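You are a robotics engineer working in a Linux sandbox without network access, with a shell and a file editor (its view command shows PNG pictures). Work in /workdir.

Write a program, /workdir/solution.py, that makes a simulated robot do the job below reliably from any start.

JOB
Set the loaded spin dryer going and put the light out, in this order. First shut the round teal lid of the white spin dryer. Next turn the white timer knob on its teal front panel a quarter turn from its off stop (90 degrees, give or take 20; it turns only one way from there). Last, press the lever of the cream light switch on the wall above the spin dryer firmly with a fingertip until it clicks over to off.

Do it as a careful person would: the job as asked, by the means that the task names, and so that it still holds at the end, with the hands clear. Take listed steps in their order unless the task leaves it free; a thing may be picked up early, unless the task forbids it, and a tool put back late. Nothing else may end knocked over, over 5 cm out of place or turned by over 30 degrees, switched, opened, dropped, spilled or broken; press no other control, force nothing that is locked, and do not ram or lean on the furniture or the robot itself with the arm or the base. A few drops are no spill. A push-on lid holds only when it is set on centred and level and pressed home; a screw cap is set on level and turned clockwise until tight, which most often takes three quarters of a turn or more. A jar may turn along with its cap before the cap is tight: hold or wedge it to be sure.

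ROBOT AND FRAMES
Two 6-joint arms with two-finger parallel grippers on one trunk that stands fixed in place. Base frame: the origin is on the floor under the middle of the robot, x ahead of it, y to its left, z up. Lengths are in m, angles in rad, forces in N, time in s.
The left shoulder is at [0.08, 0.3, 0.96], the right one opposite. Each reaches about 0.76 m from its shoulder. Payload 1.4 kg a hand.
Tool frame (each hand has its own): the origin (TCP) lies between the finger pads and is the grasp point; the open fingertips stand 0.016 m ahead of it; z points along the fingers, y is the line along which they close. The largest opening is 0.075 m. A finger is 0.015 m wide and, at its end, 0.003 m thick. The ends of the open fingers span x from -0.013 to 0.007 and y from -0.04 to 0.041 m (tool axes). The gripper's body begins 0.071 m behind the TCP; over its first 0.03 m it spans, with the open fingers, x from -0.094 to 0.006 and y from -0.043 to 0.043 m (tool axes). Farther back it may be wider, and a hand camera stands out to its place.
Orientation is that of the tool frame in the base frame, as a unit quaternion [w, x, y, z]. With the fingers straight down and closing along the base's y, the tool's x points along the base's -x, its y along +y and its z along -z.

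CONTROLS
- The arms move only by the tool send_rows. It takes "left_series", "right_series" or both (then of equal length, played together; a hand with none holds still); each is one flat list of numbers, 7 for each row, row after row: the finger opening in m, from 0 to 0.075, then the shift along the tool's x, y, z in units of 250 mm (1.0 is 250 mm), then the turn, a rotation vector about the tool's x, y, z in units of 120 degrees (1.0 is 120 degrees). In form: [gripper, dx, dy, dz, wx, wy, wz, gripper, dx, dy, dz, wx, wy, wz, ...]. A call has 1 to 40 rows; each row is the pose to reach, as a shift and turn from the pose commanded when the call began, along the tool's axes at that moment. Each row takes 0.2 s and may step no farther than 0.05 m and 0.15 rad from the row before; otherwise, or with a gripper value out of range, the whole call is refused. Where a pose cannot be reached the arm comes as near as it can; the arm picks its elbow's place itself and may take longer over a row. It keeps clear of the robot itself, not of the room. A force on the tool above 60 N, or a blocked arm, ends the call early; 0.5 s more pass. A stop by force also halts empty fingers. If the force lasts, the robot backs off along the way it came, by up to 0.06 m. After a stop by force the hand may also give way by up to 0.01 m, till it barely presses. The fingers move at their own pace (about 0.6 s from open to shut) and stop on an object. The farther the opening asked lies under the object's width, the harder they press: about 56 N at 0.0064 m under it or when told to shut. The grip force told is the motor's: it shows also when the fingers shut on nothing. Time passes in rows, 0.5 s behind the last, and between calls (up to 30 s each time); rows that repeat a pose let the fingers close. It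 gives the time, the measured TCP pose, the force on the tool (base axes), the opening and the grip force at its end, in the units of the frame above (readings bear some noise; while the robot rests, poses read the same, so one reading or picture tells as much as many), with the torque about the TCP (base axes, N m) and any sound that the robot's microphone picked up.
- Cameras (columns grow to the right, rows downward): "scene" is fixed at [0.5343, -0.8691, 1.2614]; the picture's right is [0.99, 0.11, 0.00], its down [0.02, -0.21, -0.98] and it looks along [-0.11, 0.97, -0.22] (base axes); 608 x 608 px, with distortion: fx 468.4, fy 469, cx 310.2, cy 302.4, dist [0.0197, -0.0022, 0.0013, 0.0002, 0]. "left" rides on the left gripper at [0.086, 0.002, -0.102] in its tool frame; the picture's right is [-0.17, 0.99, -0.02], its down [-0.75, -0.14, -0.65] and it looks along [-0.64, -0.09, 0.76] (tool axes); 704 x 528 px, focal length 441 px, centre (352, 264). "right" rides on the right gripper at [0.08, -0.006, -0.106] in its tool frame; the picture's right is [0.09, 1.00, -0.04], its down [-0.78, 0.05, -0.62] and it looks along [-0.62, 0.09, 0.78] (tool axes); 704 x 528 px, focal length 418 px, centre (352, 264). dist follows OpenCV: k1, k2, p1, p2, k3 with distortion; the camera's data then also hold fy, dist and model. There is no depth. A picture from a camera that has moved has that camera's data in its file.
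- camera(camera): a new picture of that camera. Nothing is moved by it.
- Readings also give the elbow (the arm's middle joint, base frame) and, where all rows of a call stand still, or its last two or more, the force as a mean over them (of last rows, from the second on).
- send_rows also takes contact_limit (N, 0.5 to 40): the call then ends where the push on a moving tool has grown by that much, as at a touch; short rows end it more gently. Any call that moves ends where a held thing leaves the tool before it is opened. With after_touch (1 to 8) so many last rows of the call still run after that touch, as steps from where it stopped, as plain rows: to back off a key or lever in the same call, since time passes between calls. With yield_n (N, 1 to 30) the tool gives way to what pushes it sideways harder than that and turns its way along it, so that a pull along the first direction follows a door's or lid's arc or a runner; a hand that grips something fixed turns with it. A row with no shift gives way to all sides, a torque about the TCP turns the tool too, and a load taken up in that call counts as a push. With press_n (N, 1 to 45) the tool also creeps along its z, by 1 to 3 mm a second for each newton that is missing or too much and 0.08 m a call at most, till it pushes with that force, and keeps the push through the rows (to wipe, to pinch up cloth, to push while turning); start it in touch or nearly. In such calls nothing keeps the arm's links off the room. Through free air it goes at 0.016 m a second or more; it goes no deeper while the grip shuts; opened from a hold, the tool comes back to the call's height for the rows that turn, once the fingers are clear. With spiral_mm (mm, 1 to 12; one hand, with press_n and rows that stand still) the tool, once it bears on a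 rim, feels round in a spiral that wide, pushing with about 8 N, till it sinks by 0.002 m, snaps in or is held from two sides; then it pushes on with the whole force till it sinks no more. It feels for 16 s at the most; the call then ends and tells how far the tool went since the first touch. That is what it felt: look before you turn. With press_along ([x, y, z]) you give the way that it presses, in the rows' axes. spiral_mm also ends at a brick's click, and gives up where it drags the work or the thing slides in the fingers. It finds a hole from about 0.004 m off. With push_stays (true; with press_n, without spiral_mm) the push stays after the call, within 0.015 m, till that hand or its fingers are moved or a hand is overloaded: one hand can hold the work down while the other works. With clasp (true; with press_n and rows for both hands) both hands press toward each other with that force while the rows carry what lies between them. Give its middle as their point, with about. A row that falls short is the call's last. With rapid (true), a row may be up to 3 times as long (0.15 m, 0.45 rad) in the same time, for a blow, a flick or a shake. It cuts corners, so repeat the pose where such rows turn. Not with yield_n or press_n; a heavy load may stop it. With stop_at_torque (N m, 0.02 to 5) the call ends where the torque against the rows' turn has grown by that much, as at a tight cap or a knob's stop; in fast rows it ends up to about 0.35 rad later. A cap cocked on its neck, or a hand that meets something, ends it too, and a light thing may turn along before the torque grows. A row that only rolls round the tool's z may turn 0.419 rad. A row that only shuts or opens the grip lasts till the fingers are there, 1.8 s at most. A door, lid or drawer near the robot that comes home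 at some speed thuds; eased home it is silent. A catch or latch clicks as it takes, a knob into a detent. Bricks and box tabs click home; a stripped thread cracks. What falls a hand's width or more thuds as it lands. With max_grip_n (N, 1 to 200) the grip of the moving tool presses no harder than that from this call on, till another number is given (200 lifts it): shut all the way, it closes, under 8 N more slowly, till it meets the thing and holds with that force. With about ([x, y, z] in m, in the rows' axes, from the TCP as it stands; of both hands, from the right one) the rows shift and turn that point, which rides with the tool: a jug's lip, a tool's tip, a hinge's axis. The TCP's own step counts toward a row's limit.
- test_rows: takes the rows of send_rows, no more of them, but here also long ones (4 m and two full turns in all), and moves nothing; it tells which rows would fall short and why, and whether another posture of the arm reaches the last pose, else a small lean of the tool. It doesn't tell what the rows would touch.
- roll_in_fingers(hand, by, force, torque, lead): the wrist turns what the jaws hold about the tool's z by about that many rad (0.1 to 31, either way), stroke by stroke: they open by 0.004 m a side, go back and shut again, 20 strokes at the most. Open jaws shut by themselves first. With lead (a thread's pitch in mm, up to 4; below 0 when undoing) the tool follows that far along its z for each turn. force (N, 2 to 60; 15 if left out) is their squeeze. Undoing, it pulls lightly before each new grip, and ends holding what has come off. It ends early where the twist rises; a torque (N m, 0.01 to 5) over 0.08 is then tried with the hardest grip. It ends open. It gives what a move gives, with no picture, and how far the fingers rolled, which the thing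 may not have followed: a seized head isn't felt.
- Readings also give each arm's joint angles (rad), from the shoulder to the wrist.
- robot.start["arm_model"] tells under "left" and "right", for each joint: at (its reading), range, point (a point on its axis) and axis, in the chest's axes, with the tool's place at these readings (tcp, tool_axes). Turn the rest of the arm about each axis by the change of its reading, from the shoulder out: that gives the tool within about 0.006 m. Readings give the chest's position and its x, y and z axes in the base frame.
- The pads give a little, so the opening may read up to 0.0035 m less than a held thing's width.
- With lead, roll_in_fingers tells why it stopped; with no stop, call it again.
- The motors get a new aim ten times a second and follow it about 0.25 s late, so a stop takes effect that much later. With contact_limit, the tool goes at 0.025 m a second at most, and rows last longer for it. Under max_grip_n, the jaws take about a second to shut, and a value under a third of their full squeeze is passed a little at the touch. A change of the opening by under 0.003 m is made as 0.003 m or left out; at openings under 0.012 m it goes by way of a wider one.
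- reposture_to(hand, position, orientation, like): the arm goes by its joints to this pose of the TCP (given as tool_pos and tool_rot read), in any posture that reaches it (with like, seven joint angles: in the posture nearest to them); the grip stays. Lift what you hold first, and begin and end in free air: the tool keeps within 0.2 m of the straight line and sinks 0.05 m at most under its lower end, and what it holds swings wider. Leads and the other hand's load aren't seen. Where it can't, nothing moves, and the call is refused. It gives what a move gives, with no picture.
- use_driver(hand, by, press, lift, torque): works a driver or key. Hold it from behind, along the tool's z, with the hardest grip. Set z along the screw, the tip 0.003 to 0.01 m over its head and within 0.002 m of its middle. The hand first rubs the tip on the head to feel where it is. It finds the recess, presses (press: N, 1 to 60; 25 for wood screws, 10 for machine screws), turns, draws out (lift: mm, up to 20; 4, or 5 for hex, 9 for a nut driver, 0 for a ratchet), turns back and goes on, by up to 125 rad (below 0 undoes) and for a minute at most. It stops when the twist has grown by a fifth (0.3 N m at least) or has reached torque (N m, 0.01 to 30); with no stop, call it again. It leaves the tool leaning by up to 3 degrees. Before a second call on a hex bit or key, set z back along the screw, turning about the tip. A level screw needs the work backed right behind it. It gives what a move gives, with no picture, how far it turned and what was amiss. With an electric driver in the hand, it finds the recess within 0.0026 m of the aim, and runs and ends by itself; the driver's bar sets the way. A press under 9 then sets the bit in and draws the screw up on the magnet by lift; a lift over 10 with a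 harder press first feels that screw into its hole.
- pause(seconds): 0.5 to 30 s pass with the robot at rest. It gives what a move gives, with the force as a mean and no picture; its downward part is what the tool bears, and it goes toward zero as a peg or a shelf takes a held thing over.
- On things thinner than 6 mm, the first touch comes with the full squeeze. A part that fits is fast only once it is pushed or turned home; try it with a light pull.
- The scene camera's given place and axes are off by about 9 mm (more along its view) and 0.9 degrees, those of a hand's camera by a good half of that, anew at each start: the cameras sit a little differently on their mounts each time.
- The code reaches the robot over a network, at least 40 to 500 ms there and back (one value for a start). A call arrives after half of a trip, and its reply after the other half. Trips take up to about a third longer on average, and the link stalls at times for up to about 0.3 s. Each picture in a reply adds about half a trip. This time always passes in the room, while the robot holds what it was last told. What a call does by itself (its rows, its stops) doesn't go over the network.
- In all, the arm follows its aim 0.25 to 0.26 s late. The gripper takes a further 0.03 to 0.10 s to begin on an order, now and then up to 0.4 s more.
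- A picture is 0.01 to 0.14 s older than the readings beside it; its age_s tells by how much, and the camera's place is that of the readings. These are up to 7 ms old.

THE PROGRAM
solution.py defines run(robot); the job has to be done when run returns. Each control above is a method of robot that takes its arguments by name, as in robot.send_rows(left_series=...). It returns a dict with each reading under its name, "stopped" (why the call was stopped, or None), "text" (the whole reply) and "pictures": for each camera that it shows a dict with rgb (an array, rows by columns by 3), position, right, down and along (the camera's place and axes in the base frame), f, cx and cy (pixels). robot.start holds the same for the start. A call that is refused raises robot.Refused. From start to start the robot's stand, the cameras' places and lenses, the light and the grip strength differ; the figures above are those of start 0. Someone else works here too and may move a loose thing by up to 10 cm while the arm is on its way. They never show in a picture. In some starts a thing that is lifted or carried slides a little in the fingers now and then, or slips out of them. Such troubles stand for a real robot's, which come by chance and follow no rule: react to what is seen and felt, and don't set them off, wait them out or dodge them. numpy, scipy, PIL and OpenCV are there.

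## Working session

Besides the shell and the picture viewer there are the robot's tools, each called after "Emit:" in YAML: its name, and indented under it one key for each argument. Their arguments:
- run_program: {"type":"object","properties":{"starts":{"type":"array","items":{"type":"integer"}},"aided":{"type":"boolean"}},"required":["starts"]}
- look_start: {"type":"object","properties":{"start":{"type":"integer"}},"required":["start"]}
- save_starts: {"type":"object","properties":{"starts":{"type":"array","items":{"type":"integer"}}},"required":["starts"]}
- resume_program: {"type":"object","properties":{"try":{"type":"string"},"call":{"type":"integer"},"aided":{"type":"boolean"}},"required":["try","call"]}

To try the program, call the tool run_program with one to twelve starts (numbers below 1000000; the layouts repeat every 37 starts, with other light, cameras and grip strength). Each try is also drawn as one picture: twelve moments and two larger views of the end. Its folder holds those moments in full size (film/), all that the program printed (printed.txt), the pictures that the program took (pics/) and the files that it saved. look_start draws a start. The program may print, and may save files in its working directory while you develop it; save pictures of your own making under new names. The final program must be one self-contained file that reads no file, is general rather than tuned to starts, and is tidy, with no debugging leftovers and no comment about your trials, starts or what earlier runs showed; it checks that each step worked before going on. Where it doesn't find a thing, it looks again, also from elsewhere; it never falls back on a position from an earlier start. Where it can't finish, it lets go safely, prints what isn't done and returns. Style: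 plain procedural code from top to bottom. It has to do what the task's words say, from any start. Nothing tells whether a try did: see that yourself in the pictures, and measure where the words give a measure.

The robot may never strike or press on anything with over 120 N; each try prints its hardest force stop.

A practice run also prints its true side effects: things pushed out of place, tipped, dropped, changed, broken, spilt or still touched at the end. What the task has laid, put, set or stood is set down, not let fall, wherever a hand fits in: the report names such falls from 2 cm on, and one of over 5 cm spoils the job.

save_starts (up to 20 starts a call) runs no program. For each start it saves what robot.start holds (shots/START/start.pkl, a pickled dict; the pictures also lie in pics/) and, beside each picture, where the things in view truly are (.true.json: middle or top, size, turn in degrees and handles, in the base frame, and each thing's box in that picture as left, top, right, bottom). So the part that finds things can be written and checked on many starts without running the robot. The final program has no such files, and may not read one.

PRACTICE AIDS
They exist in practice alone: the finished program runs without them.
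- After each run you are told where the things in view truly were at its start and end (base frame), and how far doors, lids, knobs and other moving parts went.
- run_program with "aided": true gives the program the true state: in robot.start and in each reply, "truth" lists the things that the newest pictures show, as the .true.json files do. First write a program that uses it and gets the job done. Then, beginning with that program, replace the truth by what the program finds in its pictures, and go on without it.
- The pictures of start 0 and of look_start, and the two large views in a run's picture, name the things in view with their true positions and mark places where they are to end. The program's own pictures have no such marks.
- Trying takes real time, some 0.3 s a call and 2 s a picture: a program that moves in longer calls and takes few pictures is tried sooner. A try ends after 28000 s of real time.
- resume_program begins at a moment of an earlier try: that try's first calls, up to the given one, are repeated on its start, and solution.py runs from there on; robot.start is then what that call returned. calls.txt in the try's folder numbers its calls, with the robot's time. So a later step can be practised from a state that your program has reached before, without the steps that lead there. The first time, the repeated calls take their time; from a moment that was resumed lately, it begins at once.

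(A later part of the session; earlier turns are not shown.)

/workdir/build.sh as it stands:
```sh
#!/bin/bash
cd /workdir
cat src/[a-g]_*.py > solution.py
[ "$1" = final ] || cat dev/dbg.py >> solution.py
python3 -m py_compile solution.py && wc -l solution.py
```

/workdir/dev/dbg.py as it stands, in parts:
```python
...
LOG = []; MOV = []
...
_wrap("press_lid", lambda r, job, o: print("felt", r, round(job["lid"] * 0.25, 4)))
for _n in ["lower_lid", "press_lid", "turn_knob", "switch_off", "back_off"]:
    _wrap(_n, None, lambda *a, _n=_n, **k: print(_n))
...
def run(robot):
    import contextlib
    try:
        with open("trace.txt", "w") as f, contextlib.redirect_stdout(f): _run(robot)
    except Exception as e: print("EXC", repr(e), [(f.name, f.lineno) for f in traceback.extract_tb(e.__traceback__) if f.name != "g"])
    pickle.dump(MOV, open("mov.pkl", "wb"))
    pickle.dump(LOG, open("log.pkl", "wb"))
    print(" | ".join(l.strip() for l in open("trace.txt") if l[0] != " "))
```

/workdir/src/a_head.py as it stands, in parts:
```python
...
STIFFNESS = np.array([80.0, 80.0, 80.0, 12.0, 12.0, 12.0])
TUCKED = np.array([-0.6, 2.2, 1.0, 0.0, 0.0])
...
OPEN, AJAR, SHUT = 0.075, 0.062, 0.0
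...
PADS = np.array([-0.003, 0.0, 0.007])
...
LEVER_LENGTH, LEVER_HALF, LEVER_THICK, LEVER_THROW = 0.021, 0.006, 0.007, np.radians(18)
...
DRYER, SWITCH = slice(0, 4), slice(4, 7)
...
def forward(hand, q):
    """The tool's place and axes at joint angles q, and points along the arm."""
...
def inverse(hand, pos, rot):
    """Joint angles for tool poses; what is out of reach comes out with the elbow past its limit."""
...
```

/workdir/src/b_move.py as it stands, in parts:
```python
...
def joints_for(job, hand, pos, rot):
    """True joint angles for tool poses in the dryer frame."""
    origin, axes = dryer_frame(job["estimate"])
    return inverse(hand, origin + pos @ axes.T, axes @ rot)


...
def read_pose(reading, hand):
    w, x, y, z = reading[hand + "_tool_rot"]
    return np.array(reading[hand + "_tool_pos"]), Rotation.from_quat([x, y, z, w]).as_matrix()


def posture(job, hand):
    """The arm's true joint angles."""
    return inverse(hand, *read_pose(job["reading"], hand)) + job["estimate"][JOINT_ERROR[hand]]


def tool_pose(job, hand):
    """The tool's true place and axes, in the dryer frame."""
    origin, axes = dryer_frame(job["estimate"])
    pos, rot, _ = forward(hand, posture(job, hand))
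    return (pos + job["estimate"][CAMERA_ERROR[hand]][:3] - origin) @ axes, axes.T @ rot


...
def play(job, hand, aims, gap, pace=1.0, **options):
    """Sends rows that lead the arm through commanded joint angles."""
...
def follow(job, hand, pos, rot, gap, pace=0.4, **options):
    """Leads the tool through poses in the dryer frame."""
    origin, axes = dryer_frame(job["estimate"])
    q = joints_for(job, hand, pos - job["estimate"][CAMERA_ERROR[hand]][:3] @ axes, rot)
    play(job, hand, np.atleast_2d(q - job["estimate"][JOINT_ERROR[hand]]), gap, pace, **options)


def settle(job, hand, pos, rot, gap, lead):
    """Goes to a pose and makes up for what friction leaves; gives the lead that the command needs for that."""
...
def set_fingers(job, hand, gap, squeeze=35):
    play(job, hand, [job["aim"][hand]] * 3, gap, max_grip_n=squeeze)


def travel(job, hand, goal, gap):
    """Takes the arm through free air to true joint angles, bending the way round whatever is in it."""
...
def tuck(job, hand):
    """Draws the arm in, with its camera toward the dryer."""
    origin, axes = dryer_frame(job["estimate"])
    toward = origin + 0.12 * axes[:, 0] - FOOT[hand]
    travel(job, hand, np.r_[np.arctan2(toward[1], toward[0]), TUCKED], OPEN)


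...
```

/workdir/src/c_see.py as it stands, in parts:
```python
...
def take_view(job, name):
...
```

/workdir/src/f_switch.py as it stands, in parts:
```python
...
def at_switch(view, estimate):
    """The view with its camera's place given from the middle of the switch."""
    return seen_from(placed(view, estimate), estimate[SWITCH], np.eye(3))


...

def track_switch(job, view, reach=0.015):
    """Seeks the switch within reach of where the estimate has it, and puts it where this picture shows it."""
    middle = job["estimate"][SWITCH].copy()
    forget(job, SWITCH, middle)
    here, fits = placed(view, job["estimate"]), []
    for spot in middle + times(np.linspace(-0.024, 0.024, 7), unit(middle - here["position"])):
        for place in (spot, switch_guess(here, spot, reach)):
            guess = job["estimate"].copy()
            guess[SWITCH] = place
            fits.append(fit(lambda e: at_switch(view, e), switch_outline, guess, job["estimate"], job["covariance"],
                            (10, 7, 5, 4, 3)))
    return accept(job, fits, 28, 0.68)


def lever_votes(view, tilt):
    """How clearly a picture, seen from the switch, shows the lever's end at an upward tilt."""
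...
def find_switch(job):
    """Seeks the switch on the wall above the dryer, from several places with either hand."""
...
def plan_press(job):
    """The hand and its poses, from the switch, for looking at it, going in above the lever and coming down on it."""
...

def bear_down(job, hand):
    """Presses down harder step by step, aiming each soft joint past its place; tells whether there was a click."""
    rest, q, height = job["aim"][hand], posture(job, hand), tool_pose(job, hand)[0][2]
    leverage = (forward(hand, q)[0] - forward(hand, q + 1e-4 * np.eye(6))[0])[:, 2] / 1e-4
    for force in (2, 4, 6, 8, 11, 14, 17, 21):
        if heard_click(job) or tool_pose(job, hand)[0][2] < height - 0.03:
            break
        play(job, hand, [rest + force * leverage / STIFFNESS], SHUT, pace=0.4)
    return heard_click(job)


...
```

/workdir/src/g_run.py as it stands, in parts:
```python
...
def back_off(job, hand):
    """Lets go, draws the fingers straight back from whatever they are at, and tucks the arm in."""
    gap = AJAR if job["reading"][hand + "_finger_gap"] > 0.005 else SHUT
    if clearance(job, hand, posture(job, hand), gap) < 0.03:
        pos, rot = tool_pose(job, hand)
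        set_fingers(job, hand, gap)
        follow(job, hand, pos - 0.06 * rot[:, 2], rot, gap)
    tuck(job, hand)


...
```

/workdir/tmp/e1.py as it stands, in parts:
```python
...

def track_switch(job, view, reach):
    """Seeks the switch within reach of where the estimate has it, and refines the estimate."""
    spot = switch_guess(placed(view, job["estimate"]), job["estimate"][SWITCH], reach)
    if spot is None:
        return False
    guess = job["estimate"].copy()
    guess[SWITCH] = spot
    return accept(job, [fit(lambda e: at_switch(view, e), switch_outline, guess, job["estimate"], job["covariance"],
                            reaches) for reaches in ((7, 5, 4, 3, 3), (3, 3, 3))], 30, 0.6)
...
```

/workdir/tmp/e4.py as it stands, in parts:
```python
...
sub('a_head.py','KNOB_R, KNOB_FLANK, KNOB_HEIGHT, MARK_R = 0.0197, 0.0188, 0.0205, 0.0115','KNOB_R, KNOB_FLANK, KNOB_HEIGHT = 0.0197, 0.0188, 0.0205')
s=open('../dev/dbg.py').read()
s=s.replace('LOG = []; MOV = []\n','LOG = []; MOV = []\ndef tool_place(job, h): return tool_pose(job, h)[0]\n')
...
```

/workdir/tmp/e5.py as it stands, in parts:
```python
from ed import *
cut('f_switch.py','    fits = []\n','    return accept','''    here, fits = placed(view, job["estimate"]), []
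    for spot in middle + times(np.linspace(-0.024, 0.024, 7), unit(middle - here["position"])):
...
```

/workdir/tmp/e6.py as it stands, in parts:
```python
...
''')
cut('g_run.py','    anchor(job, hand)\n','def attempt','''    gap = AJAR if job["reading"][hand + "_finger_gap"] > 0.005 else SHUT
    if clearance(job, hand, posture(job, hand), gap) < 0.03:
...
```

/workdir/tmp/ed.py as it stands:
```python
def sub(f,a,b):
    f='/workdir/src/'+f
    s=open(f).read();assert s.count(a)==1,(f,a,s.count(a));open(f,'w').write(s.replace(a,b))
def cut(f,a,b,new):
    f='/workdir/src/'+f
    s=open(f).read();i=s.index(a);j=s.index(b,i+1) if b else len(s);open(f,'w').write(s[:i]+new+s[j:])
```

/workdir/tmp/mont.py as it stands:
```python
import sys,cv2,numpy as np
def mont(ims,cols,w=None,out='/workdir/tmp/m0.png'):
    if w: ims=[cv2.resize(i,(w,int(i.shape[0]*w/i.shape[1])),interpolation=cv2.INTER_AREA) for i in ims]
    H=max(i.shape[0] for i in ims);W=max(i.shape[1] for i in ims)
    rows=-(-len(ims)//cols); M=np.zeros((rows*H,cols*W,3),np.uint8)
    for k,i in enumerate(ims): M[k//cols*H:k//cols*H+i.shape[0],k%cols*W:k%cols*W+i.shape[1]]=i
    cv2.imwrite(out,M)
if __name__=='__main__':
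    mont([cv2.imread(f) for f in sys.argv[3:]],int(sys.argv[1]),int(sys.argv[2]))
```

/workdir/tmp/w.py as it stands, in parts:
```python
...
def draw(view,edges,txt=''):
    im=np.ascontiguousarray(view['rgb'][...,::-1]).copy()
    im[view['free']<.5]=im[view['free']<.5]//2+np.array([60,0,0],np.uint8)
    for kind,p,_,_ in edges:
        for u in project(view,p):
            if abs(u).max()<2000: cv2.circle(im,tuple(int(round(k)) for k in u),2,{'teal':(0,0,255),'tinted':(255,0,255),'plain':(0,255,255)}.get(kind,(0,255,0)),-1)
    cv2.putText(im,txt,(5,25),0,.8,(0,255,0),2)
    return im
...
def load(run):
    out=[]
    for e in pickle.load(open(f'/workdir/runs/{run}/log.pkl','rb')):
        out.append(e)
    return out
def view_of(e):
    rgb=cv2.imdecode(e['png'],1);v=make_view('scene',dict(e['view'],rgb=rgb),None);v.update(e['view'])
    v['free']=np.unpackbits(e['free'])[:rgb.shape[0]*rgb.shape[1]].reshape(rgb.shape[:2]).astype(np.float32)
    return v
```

View /workdir/runs/012_start52/film.png

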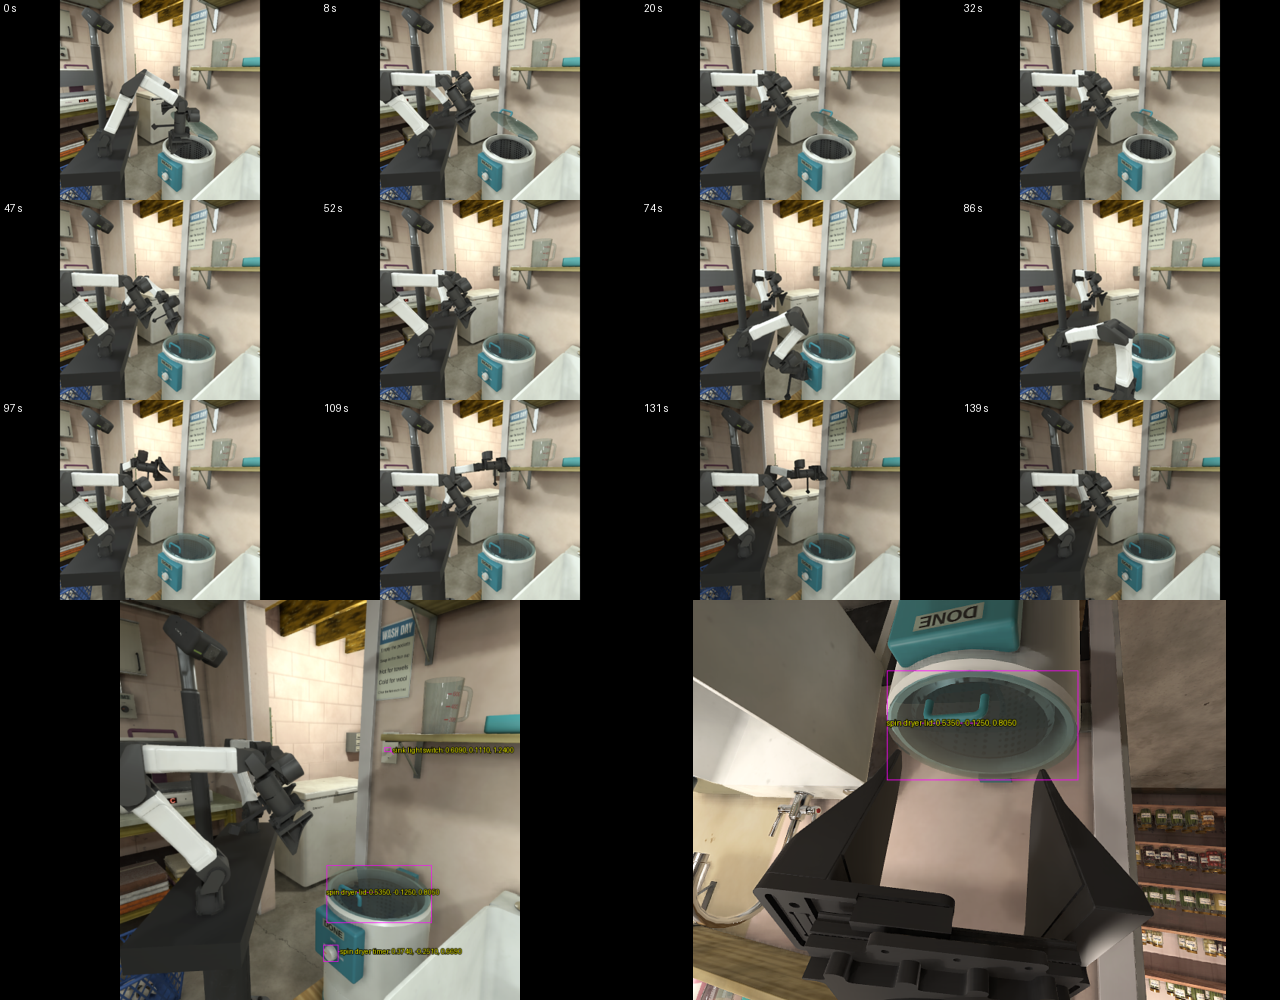

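```bash
cd /workdir/tmp && cat > e7.py <<'EOF'
from ed import *
cut('f_switch.py','def bear_down',None,'''def lever_is_down(job, hand, clicked):
    """Looks at the switch; after a click, less is asked of the picture."""
    view = take_view(job, hand)
    if track_switch(job, view, 0.03):
        view = at_switch(view, job["estimate"])
        return lever_votes(view, -LEVER_THROW) - lever_votes(view, LEVER_THROW) > (0.0 if clicked else 0.4)
    if not clicked:
        raise RuntimeError("the light switch is not where it was seen")
    return True


def heard_click(job):
    return "click" in str(job["reading"].get("heard"))


def bear_down(job, hand):
    """Presses down harder step by step till there is a click, by aiming each soft joint past its place."""
    rest, q, height = job["aim"][hand], posture(job, hand), tool_pose(job, hand)[0][2]
    leverage = (forward(hand, q)[0] - forward(hand, q + 1e-4 * np.eye(6))[0])[:, 2] / 1e-4
    for force in (2, 4, 6, 8, 11, 14, 17, 20, 24, 28, 32):
        slipped = tool_pose(job, hand)[0][2] < height - 0.03
        if slipped or heard_click(job):
            return
        play(job, hand, [rest + force * leverage / STIFFNESS], SHUT, pace=0.4)


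def press_lever(job, hand, pos, rot, deeper):
    """Pushes the lever down with the tips of the shut fingers and draws back; tells whether it clicked."""
    set_fingers(job, hand, SHUT)
    follow(job, hand, job["estimate"][SWITCH] + pos[1:3], rot[1:3], SHUT)
    track_switch(job, take_view(job, hand), 0.015)
    pos = job["estimate"][SWITCH] + pos + deeper * rot[..., 2]
    lead = settle(job, hand, pos[3], rot[3], SHUT, np.zeros(3))
    follow(job, hand, pos[4] + lead * (0.5, 0.5, 0), rot[4], SHUT, pace=0.15)
    bear_down(job, hand)
    clicked, here = heard_click(job), tool_pose(job, hand)[0]
    follow(job, hand, np.array([here, here - 0.04 * X, pos[0]]), rot[:3], SHUT)
    set_fingers(job, hand, OPEN)
    return clicked


def switch_off(job):
    viewer = find_switch(job)
    hand, pos, rot = plan_press(job)
    if viewer != hand:
        tuck(job, viewer)
    travel(job, hand, joints_for(job, hand, job["estimate"][SWITCH] + pos[0], rot[0]), OPEN)
    if lever_is_down(job, hand, False):
        return
    for deeper in (0.0, 0.004, 0.008):
        if lever_is_down(job, hand, press_lever(job, hand, pos, rot, deeper)):
            return
    raise RuntimeError("the switch's lever does not go over")
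''')
sub('f_switch.py','def track_switch(job, view, reach=0.015):','def track_switch(job, view, reach):')
sub('g_run.py','''    gap = AJAR if''','''    if abs(posture(job, hand)[1:] - TUCKED).max() < 0.15:
        return
    gap = AJAR if''')
s=open('../dev/dbg.py').read()
s=s.replace('''    print(" | ".join''','''    F = lambda w: max([np.linalg.norm(m[2][m[0] + "_contact_force"]) for m in MOV if w in m[4]], default=0)
    S = lambda w: min([e["fit"][2] for e in LOG if w in e["where"] and "fit" in e], default=0)
    print("F", *["%.0f" % F(w) for w in ("travel", "lower_lid", "press_lid", "turn_knob", "press_lever")], "share", *["%.2f" % S(w) for w in ("find_dryer", "survey", "turn_knob", "switch_off")], end=" ")
    print(" | ".join''').replace('["lower_lid", "press_lid", "turn_knob", "switch_off", "back_off"]','[]')
open('../dev/dbg.py','w').write(s)
EOF
python3 e7.py; cd ..; ./build.sh
```

```text
1125 solution.py
```

Emit:
run_program:
  starts: [111,112,114,115,116,118,119,120,122,123,124,125]

```text
start 111: the program ran to its end; ended at 181 s after 89 calls; force stops 0; side effects: none; picture: runs/013_start111/film.png
truly, at the start (base frame, m): spin dryer lid middle [0.728, 0.126, 0.97], turned to 68.3 degrees (shut 0.0, open 88.0); spin dryer timer middle [0.517, -0.089, 0.673], turned to 0.0 degrees (shut 0.0, open 180.0); sink light switch middle [0.704, 0.301, 1.251], turned to 36.0 degrees (shut 0.0, open 36.0); spin dryer plug middle [0.68, 0.333, 0.618], turned -45.0 degrees; spin dryer basket middle [0.661, 0.058, 0.624], turned to 0.0 degrees (shut 0.0, open 360.0)
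truly, at the end (base frame, m): spin dryer lid middle [0.66, 0.057, 0.809], turned to -0.0 degrees (shut 0.0, open 88.0); spin dryer timer middle [0.517, -0.089, 0.673], turned to 3.9 degrees (shut 0.0, open 180.0); sink light switch middle [0.704, 0.301, 1.244], turned to -0.0 degrees (shut 0.0, open 36.0)
truly, parts that move: spin dryer lid turns from 0 (shut) to 88 (open) degrees: 68.3 at the start, -0 to 68.3 on the way, -0 at the end; spin dryer timer turns from 0 (shut) to 180 (open) degrees: 0 at the start, 0 to 93.3 on the way, 3.9 at the end; sink light switch turns from 0 (shut) to 36 (open) degrees: 36 at the start, -0 to 36 on the way, -0 at the end; spin dryer basket turns from 0 (shut) to 360 (open) degrees: 0 at the start, 0 to 7769.6 on the way, 7769.6 at the end
F 12 3 14 6 11 share 0.89 0.69 0.96 0.68 LID 67.5 | LID 42.0 | felt True 0.0 | LID 0.0 | MARK 92.6 | KNOB 92.6 | 0.62 | 0.87 | steps 1 None | press_lever -> True | 1.00 | 0.17 | Done: the lid is shut, the timer was given a quarter turn and the light is off.

start 112: the program ran to its end; ended at 157 s after 91 calls; force stops 0; side effects: none; picture: runs/013_start112/film.png
truly, at the start (base frame, m): spin dryer lid middle [0.714, 0.114, 0.956], turned to 52.8 degrees (shut 0.0, open 88.0); spin dryer timer middle [0.538, -0.082, 0.683], turned to 0.0 degrees (shut 0.0, open 180.0); sink light switch middle [0.707, 0.315, 1.261], turned to 36.0 degrees (shut 0.0, open 36.0); spin dryer plug middle [0.682, 0.347, 0.628], turned -42.0 degrees; spin dryer basket middle [0.676, 0.071, 0.635], turned to 0.0 degrees (shut 0.0, open 360.0)
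truly, at the end (base frame, m): spin dryer lid middle [0.675, 0.07, 0.819], turned to -0.0 degrees (shut 0.0, open 88.0); spin dryer timer middle [0.538, -0.082, 0.683], turned to 4.0 degrees (shut 0.0, open 180.0); sink light switch middle [0.707, 0.315, 1.255], turned to -0.0 degrees (shut 0.0, open 36.0)
truly, parts that move: spin dryer lid turns from 0 (shut) to 88 (open) degrees: 52.8 at the start, -0 to 52.8 on the way, -0 at the end; spin dryer timer turns from 0 (shut) to 180 (open) degrees: 0 at the start, 0 to 92.6 on the way, 4 at the end; sink light switch turns from 0 (shut) to 36 (open) degrees: 36 at the start, -0 to 36 on the way, -0 at the end; spin dryer basket turns from 0 (shut) to 360 (open) degrees: 0 at the start, 0 to 6667.4 on the way, 6667.4 at the end
F 12 6 13 6 12 share 0.80 0.92 1.00 0.81 LID 52.5 | MISS 5 | LID 40.5 | felt True 0.0 | LID 0.0 | MARK 92.7 | KNOB 92.7 | 0.40 | 0.97 | steps 2 None | press_lever -> True | 1.00 | 0.15 | Done: the lid is shut, the timer was given a quarter turn and the light is off.

start 114: the program ran to its end; ended at 150 s after 87 calls; force stops 0; side effects: none; picture: runs/013_start114/film.png
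truly, at the start (base frame, m): spin dryer lid middle [0.701, 0.161, 0.984], turned to 74.5 degrees (shut 0.0, open 88.0); spin dryer timer middle [0.485, -0.073, 0.68], turned to 0.0 degrees (shut 0.0, open 180.0); sink light switch middle [0.659, 0.323, 1.259], turned to 36.0 degrees (shut 0.0, open 36.0); spin dryer plug middle [0.635, 0.354, 0.625], turned -43.0 degrees; spin dryer basket middle [0.625, 0.079, 0.632], turned to 0.0 degrees (shut 0.0, open 360.0)
truly, at the end (base frame, m): spin dryer lid middle [0.624, 0.077, 0.817], turned to -0.0 degrees (shut 0.0, open 88.0); spin dryer timer middle [0.485, -0.073, 0.68], turned to 3.9 degrees (shut 0.0, open 180.0); sink light switch middle [0.659, 0.323, 1.252], turned to -0.0 degrees (shut 0.0, open 36.0)
truly, parts that move: spin dryer lid turns from 0 (shut) to 88 (open) degrees: 74.5 at the start, -0 to 74.5 on the way, -0 at the end; spin dryer timer turns from 0 (shut) to 180 (open) degrees: 0 at the start, 0 to 90.6 on the way, 3.9 at the end; sink light switch turns from 0 (shut) to 36 (open) degrees: 36 at the start, -0 to 36 on the way, -0 at the end; spin dryer basket turns from 0 (shut) to 360 (open) degrees: 0 at the start, 0 to 6581.6 on the way, 6581.6 at the end
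F 12 8 12 7 12 share 0.97 0.91 0.92 0.80 LID 72.0 | LID 40.5 | felt True 0.0 | LID 0.0 | MARK 90.0 | KNOB 90.0 | 0.59 | 0.83 | steps 3 None | press_lever -> True | 1.00 | 0.15 | Done: the lid is shut, the timer was given a quarter turn and the light is off.

start 115: the program ran to its end; ended at 151 s after 79 calls; force stops 0; side effects: none; picture: runs/013_start115/film.png
truly, at the start (base frame, m): spin dryer lid middle [0.428, 0.597, 0.926], turned to 40.5 degrees (shut 0.0, open 88.0); spin dryer timer middle [0.44, 0.358, 0.679], turned to 0.0 degrees (shut 0.0, open 180.0); sink light switch middle [0.281, 0.76, 1.257], turned to 36.0 degrees (shut 0.0, open 36.0); spin dryer plug middle [0.24, 0.765, 0.624], turned 3.0 degrees; spin dryer basket middle [0.43, 0.564, 0.63], turned to 0.0 degrees (shut 0.0, open 360.0)
truly, at the end (base frame, m): spin dryer lid middle [0.43, 0.562, 0.815], turned to -0.0 degrees (shut 0.0, open 88.0); spin dryer timer middle [0.44, 0.358, 0.679], turned to 3.8 degrees (shut 0.0, open 180.0); sink light switch middle [0.281, 0.76, 1.25], turned to -0.0 degrees (shut 0.0, open 36.0); spin dryer basket middle [0.43, 0.564, 0.63], turned to 13223.4 degrees (shut 0.0, open 360.0)
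truly, parts that move: spin dryer lid turns from 0 (shut) to 88 (open) degrees: 40.5 at the start, -0 to 40.5 on the way, -0 at the end; spin dryer timer turns from 0 (shut) to 180 (open) degrees: 0 at the start, 0 to 94 on the way, 3.8 at the end; sink light switch turns from 0 (shut) to 36 (open) degrees: 36 at the start, -0 to 36 on the way, -0 at the end; spin dryer basket turns from 0 (shut) to 360 (open) degrees: 0 at the start, 0 to 13223.4 on the way, 13223.4 at the end
F 10 0 36 8 8 share 0.99 0.77 0.80 0.86 LID 40.5 | felt True 0.0 | LID 0.0 | MARK None | KNOB 94.6 | 0.75 | 0.93 | steps 2 None | press_lever -> True | 1.00 | 0.17 | Done: the lid is shut, the timer was given a quarter turn and the light is off.

start 116: the program ran to its end; ended at 161 s after 88 calls; force stops 0; side effects: none; picture: runs/013_start116/film.png
truly, at the start (base frame, m): spin dryer lid middle [0.699, 0.044, 0.965], turned to 65.1 degrees (shut 0.0, open 88.0); spin dryer timer middle [0.473, -0.142, 0.672], turned to 0.0 degrees (shut 0.0, open 180.0); sink light switch middle [0.699, 0.226, 1.251], turned to 36.0 degrees (shut 0.0, open 36.0); spin dryer plug middle [0.679, 0.261, 0.617], turned -51.0 degrees
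truly, at the end (base frame, m): spin dryer lid middle [0.63, -0.012, 0.809], turned to -0.0 degrees (shut 0.0, open 88.0); spin dryer timer middle [0.473, -0.142, 0.672], turned to 3.9 degrees (shut 0.0, open 180.0); sink light switch middle [0.699, 0.226, 1.244], turned to -0.0 degrees (shut 0.0, open 36.0)
truly, parts that move: spin dryer lid turns from 0 (shut) to 88 (open) degrees: 65.1 at the start, -0 to 65.1 on the way, -0 at the end; spin dryer timer turns from 0 (shut) to 180 (open) degrees: 0 at the start, 0 to 92 on the way, 3.9 at the end; sink light switch turns from 0 (shut) to 36 (open) degrees: 36 at the start, -0 to 36 on the way, -0 at the end; spin dryer basket turns from 0 (shut) to 360 (open) degrees: 0 at the start, 0 to 6746.6 on the way, 6746.6 at the end
F 9 9 14 6 11 share 0.91 0.91 0.95 0.81 LID 66.0 | LID 42.0 | felt True 0.0 | LID 0.0 | MARK 91.5 | KNOB 91.5 | 0.65 | 0.87 | steps 4 None | press_lever -> True | 0.99 | 0.16 | Done: the lid is shut, the timer was given a quarter turn and the light is off.

start 118: the program ran to its end; ended at 154 s after 89 calls; force stops 0; side effects: none; picture: runs/013_start118/film.png
truly, at the start (base frame, m): spin dryer lid middle [0.672, 0.131, 0.951], turned to 51.5 degrees (shut 0.0, open 88.0); spin dryer timer middle [0.49, -0.056, 0.681], turned to 0.0 degrees (shut 0.0, open 180.0); sink light switch middle [0.674, 0.335, 1.259], turned to 36.0 degrees (shut 0.0, open 36.0); spin dryer plug middle [0.65, 0.367, 0.626], turned -44.0 degrees; spin dryer basket middle [0.634, 0.092, 0.633], turned to 0.0 degrees (shut 0.0, open 360.0)
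truly, at the end (base frame, m): spin dryer lid middle [0.632, 0.09, 0.818], turned to -0.0 degrees (shut 0.0, open 88.0); spin dryer timer middle [0.49, -0.056, 0.681], turned to 3.8 degrees (shut 0.0, open 180.0); sink light switch middle [0.674, 0.335, 1.253], turned to -0.0 degrees (shut 0.0, open 36.0)
truly, parts that move: spin dryer lid turns from 0 (shut) to 88 (open) degrees: 51.5 at the start, -0 to 51.5 on the way, -0 at the end; spin dryer timer turns from 0 (shut) to 180 (open) degrees: 0 at the start, 0 to 82.8 on the way, 3.8 at the end; sink light switch turns from 0 (shut) to 36 (open) degrees: 36 at the start, -0 to 36 on the way, -0 at the end; spin dryer basket turns from 0 (shut) to 360 (open) degrees: 0 at the start, 0 to 6258.2 on the way, 6258.2 at the end
F 13 6 13 5 12 share 0.91 0.85 0.94 0.78 LID 51.0 | LID 40.5 | felt True 0.0008 | LID 0.0 | MARK 81.8 | KNOB 81.8 | 0.42 | 0.86 | steps 5 None | press_lever -> True | 1.00 | 0.20 | Done: the lid is shut, the timer was given a quarter turn and the light is off.

start 119: the program ran to its end; ended at 135 s after 73 calls; force stops 0; side effects: none; picture: runs/013_start119/film.png
truly, at the start (base frame, m): spin dryer lid middle [0.665, 0.203, 0.928], turned to 45.0 degrees (shut 0.0, open 88.0); spin dryer timer middle [0.506, 0.013, 0.671], turned to 0.0 degrees (shut 0.0, open 180.0); sink light switch middle [0.661, 0.416, 1.25], turned to 36.0 degrees (shut 0.0, open 36.0); spin dryer basket middle [0.638, 0.171, 0.623], turned to 0.0 degrees (shut 0.0, open 360.0)
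truly, at the end (base frame, m): spin dryer lid middle [0.637, 0.17, 0.808], turned to -0.0 degrees (shut 0.0, open 88.0); spin dryer timer middle [0.506, 0.013, 0.671], turned to 3.9 degrees (shut 0.0, open 180.0); sink light switch middle [0.661, 0.416, 1.243], turned to -0.0 degrees (shut 0.0, open 36.0)
truly, parts that move: spin dryer lid turns from 0 (shut) to 88 (open) degrees: 45 at the start, -0 to 45 on the way, -0 at the end; spin dryer timer turns from 0 (shut) to 180 (open) degrees: 0 at the start, 0 to 90.9 on the way, 3.9 at the end; sink light switch turns from 0 (shut) to 36 (open) degrees: 36 at the start, -0 to 36 on the way, -0 at the end; spin dryer basket turns from 0 (shut) to 360 (open) degrees: 0 at the start, 0 to 6311 on the way, 6311 at the end
F 10 0 17 7 11 share 0.96 0.83 0.94 0.83 LID 45.0 | felt True 0.0 | LID 0.0 | MARK 89.7 | KNOB 89.7 | 0.70 | 0.97 | steps 1 None | press_lever -> True | 1.00 | 0.38 | Done: the lid is shut, the timer was given a quarter turn and the light is off.

start 120: the program ran to its end; ended at 157 s after 78 calls; force stops 0; side effects: none; picture: runs/013_start120/film.png
truly, at the start (base frame, m): spin dryer lid middle [0.674, 0.186, 0.931], turned to 49.1 degrees (shut 0.0, open 88.0); spin dryer timer middle [0.515, -0.014, 0.666], turned to 0.0 degrees (shut 0.0, open 180.0); sink light switch middle [0.661, 0.393, 1.244], turned to 36.0 degrees (shut 0.0, open 36.0); spin dryer plug middle [0.634, 0.423, 0.611], turned -39.0 degrees; spin dryer basket middle [0.643, 0.147, 0.617], turned to 0.0 degrees (shut 0.0, open 360.0)
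truly, at the end (base frame, m): spin dryer lid middle [0.642, 0.146, 0.802], turned to -0.0 degrees (shut 0.0, open 88.0); spin dryer timer middle [0.515, -0.014, 0.666], turned to 3.9 degrees (shut 0.0, open 180.0); sink light switch middle [0.661, 0.393, 1.237], turned to -0.0 degrees (shut 0.0, open 36.0)
truly, parts that move: spin dryer lid turns from 0 (shut) to 88 (open) degrees: 49.1 at the start, -0 to 49.1 on the way, -0 at the end; spin dryer timer turns from 0 (shut) to 180 (open) degrees: 0 at the start, 0 to 92.9 on the way, 3.9 at the end; sink light switch turns from 0 (shut) to 36 (open) degrees: 36 at the start, -0 to 36 on the way, -0 at the end; spin dryer basket turns from 0 (shut) to 360 (open) degrees: 0 at the start, 0 to 7875.2 on the way, 7875.2 at the end
F 11 0 16 10 14 share 0.93 0.82 0.97 0.72 LID 49.5 | felt True 0.0 | LID 0.0 | MARK 92.9 | KNOB 92.9 | 0.68 | 0.87 | steps 1 None | press_lever -> True | 0.99 | 0.20 | Done: the lid is shut, the timer was given a quarter turn and the light is off.

start 122: the program ran to its end; ended at 157 s after 86 calls; force stops 0; side effects: none; picture: runs/013_start122/film.png
truly, at the start (base frame, m): spin dryer lid middle [0.715, 0.096, 0.957], turned to 59.6 degrees (shut 0.0, open 88.0); spin dryer timer middle [0.515, -0.099, 0.672], turned to 0.0 degrees (shut 0.0, open 180.0); spin dryer plug middle [0.687, 0.32, 0.617], turned -46.0 degrees
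truly, at the end (base frame, m): spin dryer lid middle [0.661, 0.044, 0.809], turned to -0.0 degrees (shut 0.0, open 88.0); spin dryer timer middle [0.515, -0.099, 0.672], turned to 3.9 degrees (shut 0.0, open 180.0); sink light switch middle [0.711, 0.286, 1.244], turned to -0.0 degrees (shut 0.0, open 36.0)
truly, parts that move: spin dryer lid turns from 0 (shut) to 88 (open) degrees: 59.6 at the start, -0 to 59.6 on the way, -0 at the end; spin dryer timer turns from 0 (shut) to 180 (open) degrees: 0 at the start, 0 to 90.5 on the way, 3.9 at the end; spin dryer basket turns from 0 (shut) to 360 (open) degrees: 0 at the start, 0 to 6786.2 on the way, 6786.2 at the end; sink light switch turns from 0 (shut) to 36 (open) degrees: 36 at the start, -0 to 36 on the way, -0 at the end
F 12 9 14 6 16 share 0.87 0.90 0.94 0.82 LID 58.5 | LID 40.5 | felt True 0.0 | LID 0.0 | MARK 91.0 | KNOB 91.0 | 0.52 | 0.94 | steps 3 None | press_lever -> True | 1.00 | 0.17 | Done: the lid is shut, the timer was given a quarter turn and the light is off.

start 123: the program ran to its end; ended at 164 s after 87 calls; force stops 0; side effects: none; picture: runs/013_start123/film.png
truly, at the start (base frame, m): spin dryer lid middle [0.735, 0.218, 0.976], turned to 81.4 degrees (shut 0.0, open 88.0); spin dryer timer middle [0.498, -0.023, 0.668], turned to 0.0 degrees (shut 0.0, open 180.0); spin dryer plug middle [0.661, 0.399, 0.613], turned -44.0 degrees; spin dryer basket middle [0.643, 0.124, 0.619], turned to 0.0 degrees (shut 0.0, open 360.0)
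truly, at the end (base frame, m): spin dryer lid middle [0.641, 0.122, 0.804], turned to -0.0 degrees (shut 0.0, open 88.0); spin dryer timer middle [0.498, -0.023, 0.668], turned to 3.9 degrees (shut 0.0, open 180.0); sink light switch middle [0.685, 0.366, 1.239], turned to -0.0 degrees (shut 0.0, open 36.0)
truly, parts that move: spin dryer lid turns from 0 (shut) to 88 (open) degrees: 81.4 at the start, -0 to 81.4 on the way, -0 at the end; spin dryer timer turns from 0 (shut) to 180 (open) degrees: 0 at the start, 0 to 91.2 on the way, 3.9 at the end; spin dryer basket turns from 0 (shut) to 360 (open) degrees: 0 at the start, 0 to 6337.4 on the way, 6337.4 at the end; sink light switch turns from 0 (shut) to 36 (open) degrees: 36 at the start, -0 to 36 on the way, -0 at the end
F 13 8 18 8 11 share 0.80 0.86 0.95 0.82 LID 81.0 | LID 40.5 | felt True 0.0014 | LID 0.0 | MARK 90.1 | KNOB 90.1 | 0.40 | 0.96 | steps 2 None | press_lever -> True | 0.98 | 0.13 | Done: the lid is shut, the timer was given a quarter turn and the light is off.

start 124: the program ran to its end; ended at 163 s after 90 calls; force stops 0; side effects: none; picture: runs/013_start124/film.png
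truly, at the start (base frame, m): spin dryer lid middle [0.753, 0.061, 0.979], turned to 84.5 degrees (shut 0.0, open 88.0); spin dryer timer middle [0.495, -0.17, 0.669], turned to 0.0 degrees (shut 0.0, open 180.0); sink light switch middle [0.706, 0.206, 1.247], turned to 36.0 degrees (shut 0.0, open 36.0); spin dryer plug middle [0.684, 0.241, 0.614], turned -48.0 degrees; spin dryer basket middle [0.648, -0.033, 0.62], turned to 0.0 degrees (shut 0.0, open 360.0)
truly, at the end (base frame, m): spin dryer lid middle [0.647, -0.034, 0.805], turned to -0.0 degrees (shut 0.0, open 88.0); spin dryer timer middle [0.495, -0.17, 0.669], turned to 3.9 degrees (shut 0.0, open 180.0); sink light switch middle [0.706, 0.206, 1.24], turned to -0.0 degrees (shut 0.0, open 36.0)
truly, parts that move: spin dryer lid turns from 0 (shut) to 88 (open) degrees: 84.5 at the start, -0 to 84.5 on the way, -0 at the end; spin dryer timer turns from 0 (shut) to 180 (open) degrees: 0 at the start, 0 to 91 on the way, 3.9 at the end; sink light switch turns from 0 (shut) to 36 (open) degrees: 36 at the start, -0 to 36 on the way, -0 at the end; spin dryer basket turns from 0 (shut) to 360 (open) degrees: 0 at the start, 0 to 7835.6 on the way, 7835.6 at the end
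F 11 10 15 7 12 share 0.90 0.89 0.98 0.81 LID 85.5 | LID 40.5 | felt True 0.0018 | LID 0.0 | MARK 91.5 | KNOB 91.5 | 0.34 | 1.00 | steps 5 None | press_lever -> True | 0.99 | 0.14 | Done: the lid is shut, the timer was given a quarter turn and the light is off.

start 125: the program ran to its end; ended at 177 s after 90 calls; force stops 0; side effects: none; picture: runs/013_start125/film.png
truly, at the start (base frame, m): spin dryer lid middle [0.704, 0.092, 0.955], turned to 55.3 degrees (shut 0.0, open 88.0); spin dryer timer middle [0.497, -0.08, 0.678], turned to 0.0 degrees (shut 0.0, open 180.0); sink light switch middle [0.722, 0.289, 1.257], turned to 36.0 degrees (shut 0.0, open 36.0); spin dryer plug middle [0.701, 0.324, 0.623], turned -50.0 degrees; spin dryer basket middle [0.655, 0.052, 0.63], turned to 0.0 degrees (shut 0.0, open 360.0)
truly, at the end (base frame, m): spin dryer lid middle [0.654, 0.051, 0.815], turned to -0.0 degrees (shut 0.0, open 88.0); spin dryer timer middle [0.497, -0.08, 0.678], turned to 3.9 degrees (shut 0.0, open 180.0); sink light switch middle [0.722, 0.289, 1.25], turned to -0.0 degrees (shut 0.0, open 36.0)
truly, parts that move: spin dryer lid turns from 0 (shut) to 88 (open) degrees: 55.3 at the start, -0 to 55.3 on the way, -0 at the end; spin dryer timer turns from 0 (shut) to 180 (open) degrees: 0 at the start, 0 to 91.5 on the way, 3.9 at the end; sink light switch turns from 0 (shut) to 36 (open) degrees: 36 at the start, -0 to 36 on the way, -0 at the end; spin dryer basket turns from 0 (shut) to 360 (open) degrees: 0 at the start, 0 to 6845.6 on the way, 6845.6 at the end
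F 14 9 17 5 15 share 0.91 0.84 0.90 0.73 MISS 2 | LID 55.5 | LID 42.0 | felt True 0.0028 | LID 0.0 | MARK 90.7 | KNOB 90.7 | 0.27 | 1.00 | steps 5 None | press_lever -> True | 0.99 | 0.34 | Done: the lid is shut, the timer was given a quarter turn and the light is off.
```

```bash
cd /workdir/tmp && grep -B14 -A3 '^MARK' ../runs/013_start118/trace.txt | cut -c1-130;  grep -B5 '^felt' ../runs/013_start115/trace.txt | cut -c1-130; cat > v12.py <<'EOF'
exec(open('w.py').read())
ims=[]
for r in ('013_start111','013_start120','013_start125','013_start112','013_start123'):
    for k,e in enumerate(load(r)):
        if 'fit' in e and e['fit'][2]<(.81 if 'find_dryer' in e['where'] else .74) and ('read_lid' not in e['where'] or not e['fit'][0]):
            v=view_of(e);sw='switch_off' in e['where'];P=(at_switch if sw else placed)(v,e['after'])
            ims.append(draw(P,(switch_outline if sw else dryer_outline)(P['position']),'%s %d %s %d %.2f'%(r[9:],k,e['where'][-1][:8],*e['fit'][1:])))
mont(ims,4,480)
for r in ('013_start118','013_start119','012_start58','012_start47'):
    M=[m for m in pickle.load(open(f'../runs/{r}/mov.pkl','rb')) if 'turn_knob' in m[4] and m[2][m[0]+'_finger_gap']<.05];E=[e for e in load(r) if 'turn_knob' in e['where']][0]['after']
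    A=[tool_pose(dict(estimate=E,reading=m[2]),m[0]) for m in M]
    print(r,np.degrees(Rotation.from_matrix(A[1][1]@A[0][1].T).as_rotvec()).round(1),[((p+R@PADS)*1000).round() for p,R in A],[np.degrees(inverse(m[0],*read_pose(m[2],m[0]))-m[1]).round(1) for m in M])
for e in load('011_start6')[-9:]:
    t=e['reading'].get('truth');T={x['name']:x.get('now') for x in (t['things'] if isinstance(t,dict) else t)};print(e['reading']['time_s'],T.get('spin dryer timer'),T.get('spin dryer basket'))
EOF
python3 v12.py
```

```text
  fit True 177 0.88 jump [-0. -0. -0.] [-0.  0.  0.] dryer [ 0.51  -0.056  0.683  0.783] sw [0. 0. 0.]
LID 0.0 
  choose right z [ 0.823 -0.196 -0.533] x [-0.563 -0.401 -0.723] joint 0.21 room 0.025
    r t 87.8 at [-0.073  0.014  0.04 ] lag [4. 1. 3.] F [2. 0. 0.] g 0.075   
  view 14 right
  fit True 77 0.94 jump [-0. -0. -0.] [-1.  0. -1.] dryer [ 0.51  -0.056  0.683  0.783] sw [0. 0. 0.]
    r t 90.8 at [-0.074  0.013  0.038] lag [3. 0. 3.] F [1. 0. 2.] g 0.062   
    r t 92.1 at [-0.05   0.007  0.017] lag [-1.  1.  3.] F [-1.  2.  4.] g 0.062   
    r t 92.9 at [-0.048  0.006  0.015] lag [-0.  1.  3.] F [-2.  2.  2.] g 0.062   
    r t 94.2 at [-0.022  0.     0.001] lag [-0.  1.  3.] F [-1.  1.  4.] g 0.062   
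    r t 96.4 at [-0.022  0.001  0.   ] lag [-0.  1.  2.] F [-1.  0.  2.] g 0.0393   
    r t 101.9 at [-0.022 -0.    -0.002] lag [-0.  1. -1.] F [-2.  2.  3.] g 0.0379   
  view 15 right
  fit True 46 1.0 jump [ 0. -0.  0.] [-0.  1.  1.] dryer [ 0.51  -0.056  0.683  0.783] sw [0. 0. 0.]
MARK 81.8
    r t 104.9 at [-0.022  0.001  0.001] lag [0. 1. 1.] F [-1.  1.  3.] g 0.062   
    r t 106.7 at [-0.067 -0.019  0.01 ] lag [-1.  1. -6.] F [ 3.  1. -5.] g 0.062   
    r t 111.7 at [-0.289  0.097  0.322] lag [ 4. -1.  2.] F [ 1. -1.  4.] g 0.075   
  choose left z [ 0.196 -0.731 -0.654] x [-0.612  0.43  -0.664] joint 0.72 room 0.021
    l t 54.0 at [0.22  0.082 0.352] lag [2. 3. 1.] F [ 2. -0. -0.] g 0.0   
    l t 58.5 at [0.122 0.077 0.164] lag [ 4. -2.  6.] F [0. 1. 2.] g 0.0   
    l t 62.5 at [0.121 0.077 0.153] lag [ 4. -1. 34.] F [-3. 16. 32.] g 0.0   
    l t 65.2 at [0.127 0.08  0.224] lag [-2.  1. -5.] F [ 3. -4. -2.] g 0.0   
felt True 0.0
013_start118 [91.4  0.1  0.3] [array([-14.,   0.,   0.]), array([-15.,   0.,  -2.])] [array([ 0.3, -0.6,  0.4,  0.3, -0.3,  0. ]), array([ 0.1, -0.7,  0.6,  1.1, -0.2, -2.5])]
013_start119 [91.3  0.2  0.4] [array([-15.,   2.,   1.]), array([-15.,  -0.,  -1.])] [array([-0. , -0.9,  0.6,  0.3,  0.3, -0.2]), array([-0.1, -0.5,  0.3,  0.4,  0.2, -2. ])]
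012_start58 [ 86.3  -6.5 -12.4] [array([-15.,   0.,   1.]), array([-17.,  -3.,  -1.])] [array([-0. , -0.4,  0.2,  0.1, -0.3, -0.3]), array([-0.6, -0.5, -0.1,  0.3,  1.4, -8.4])]
012_start47 [ 83.9   7.7 -14.7] [array([-16.,   1.,  -1.]), array([-16.,  -1.,  -1.])] [array([ 0.2, -0.1,  0.2, -0.3, -0.4,  0.2]), array([-0.1,  0.7,  0.6, -4.8,  3. , -7.7])]
68.1 0.0 0.0
70.0 0.0 0.0
77.1 0.0 0.0
94.2 90.7 4700.6
108.4 3.9 None
115.1 3.9 None
124.2 3.9 None
153.8 3.9 None
160.1 3.9 None
```

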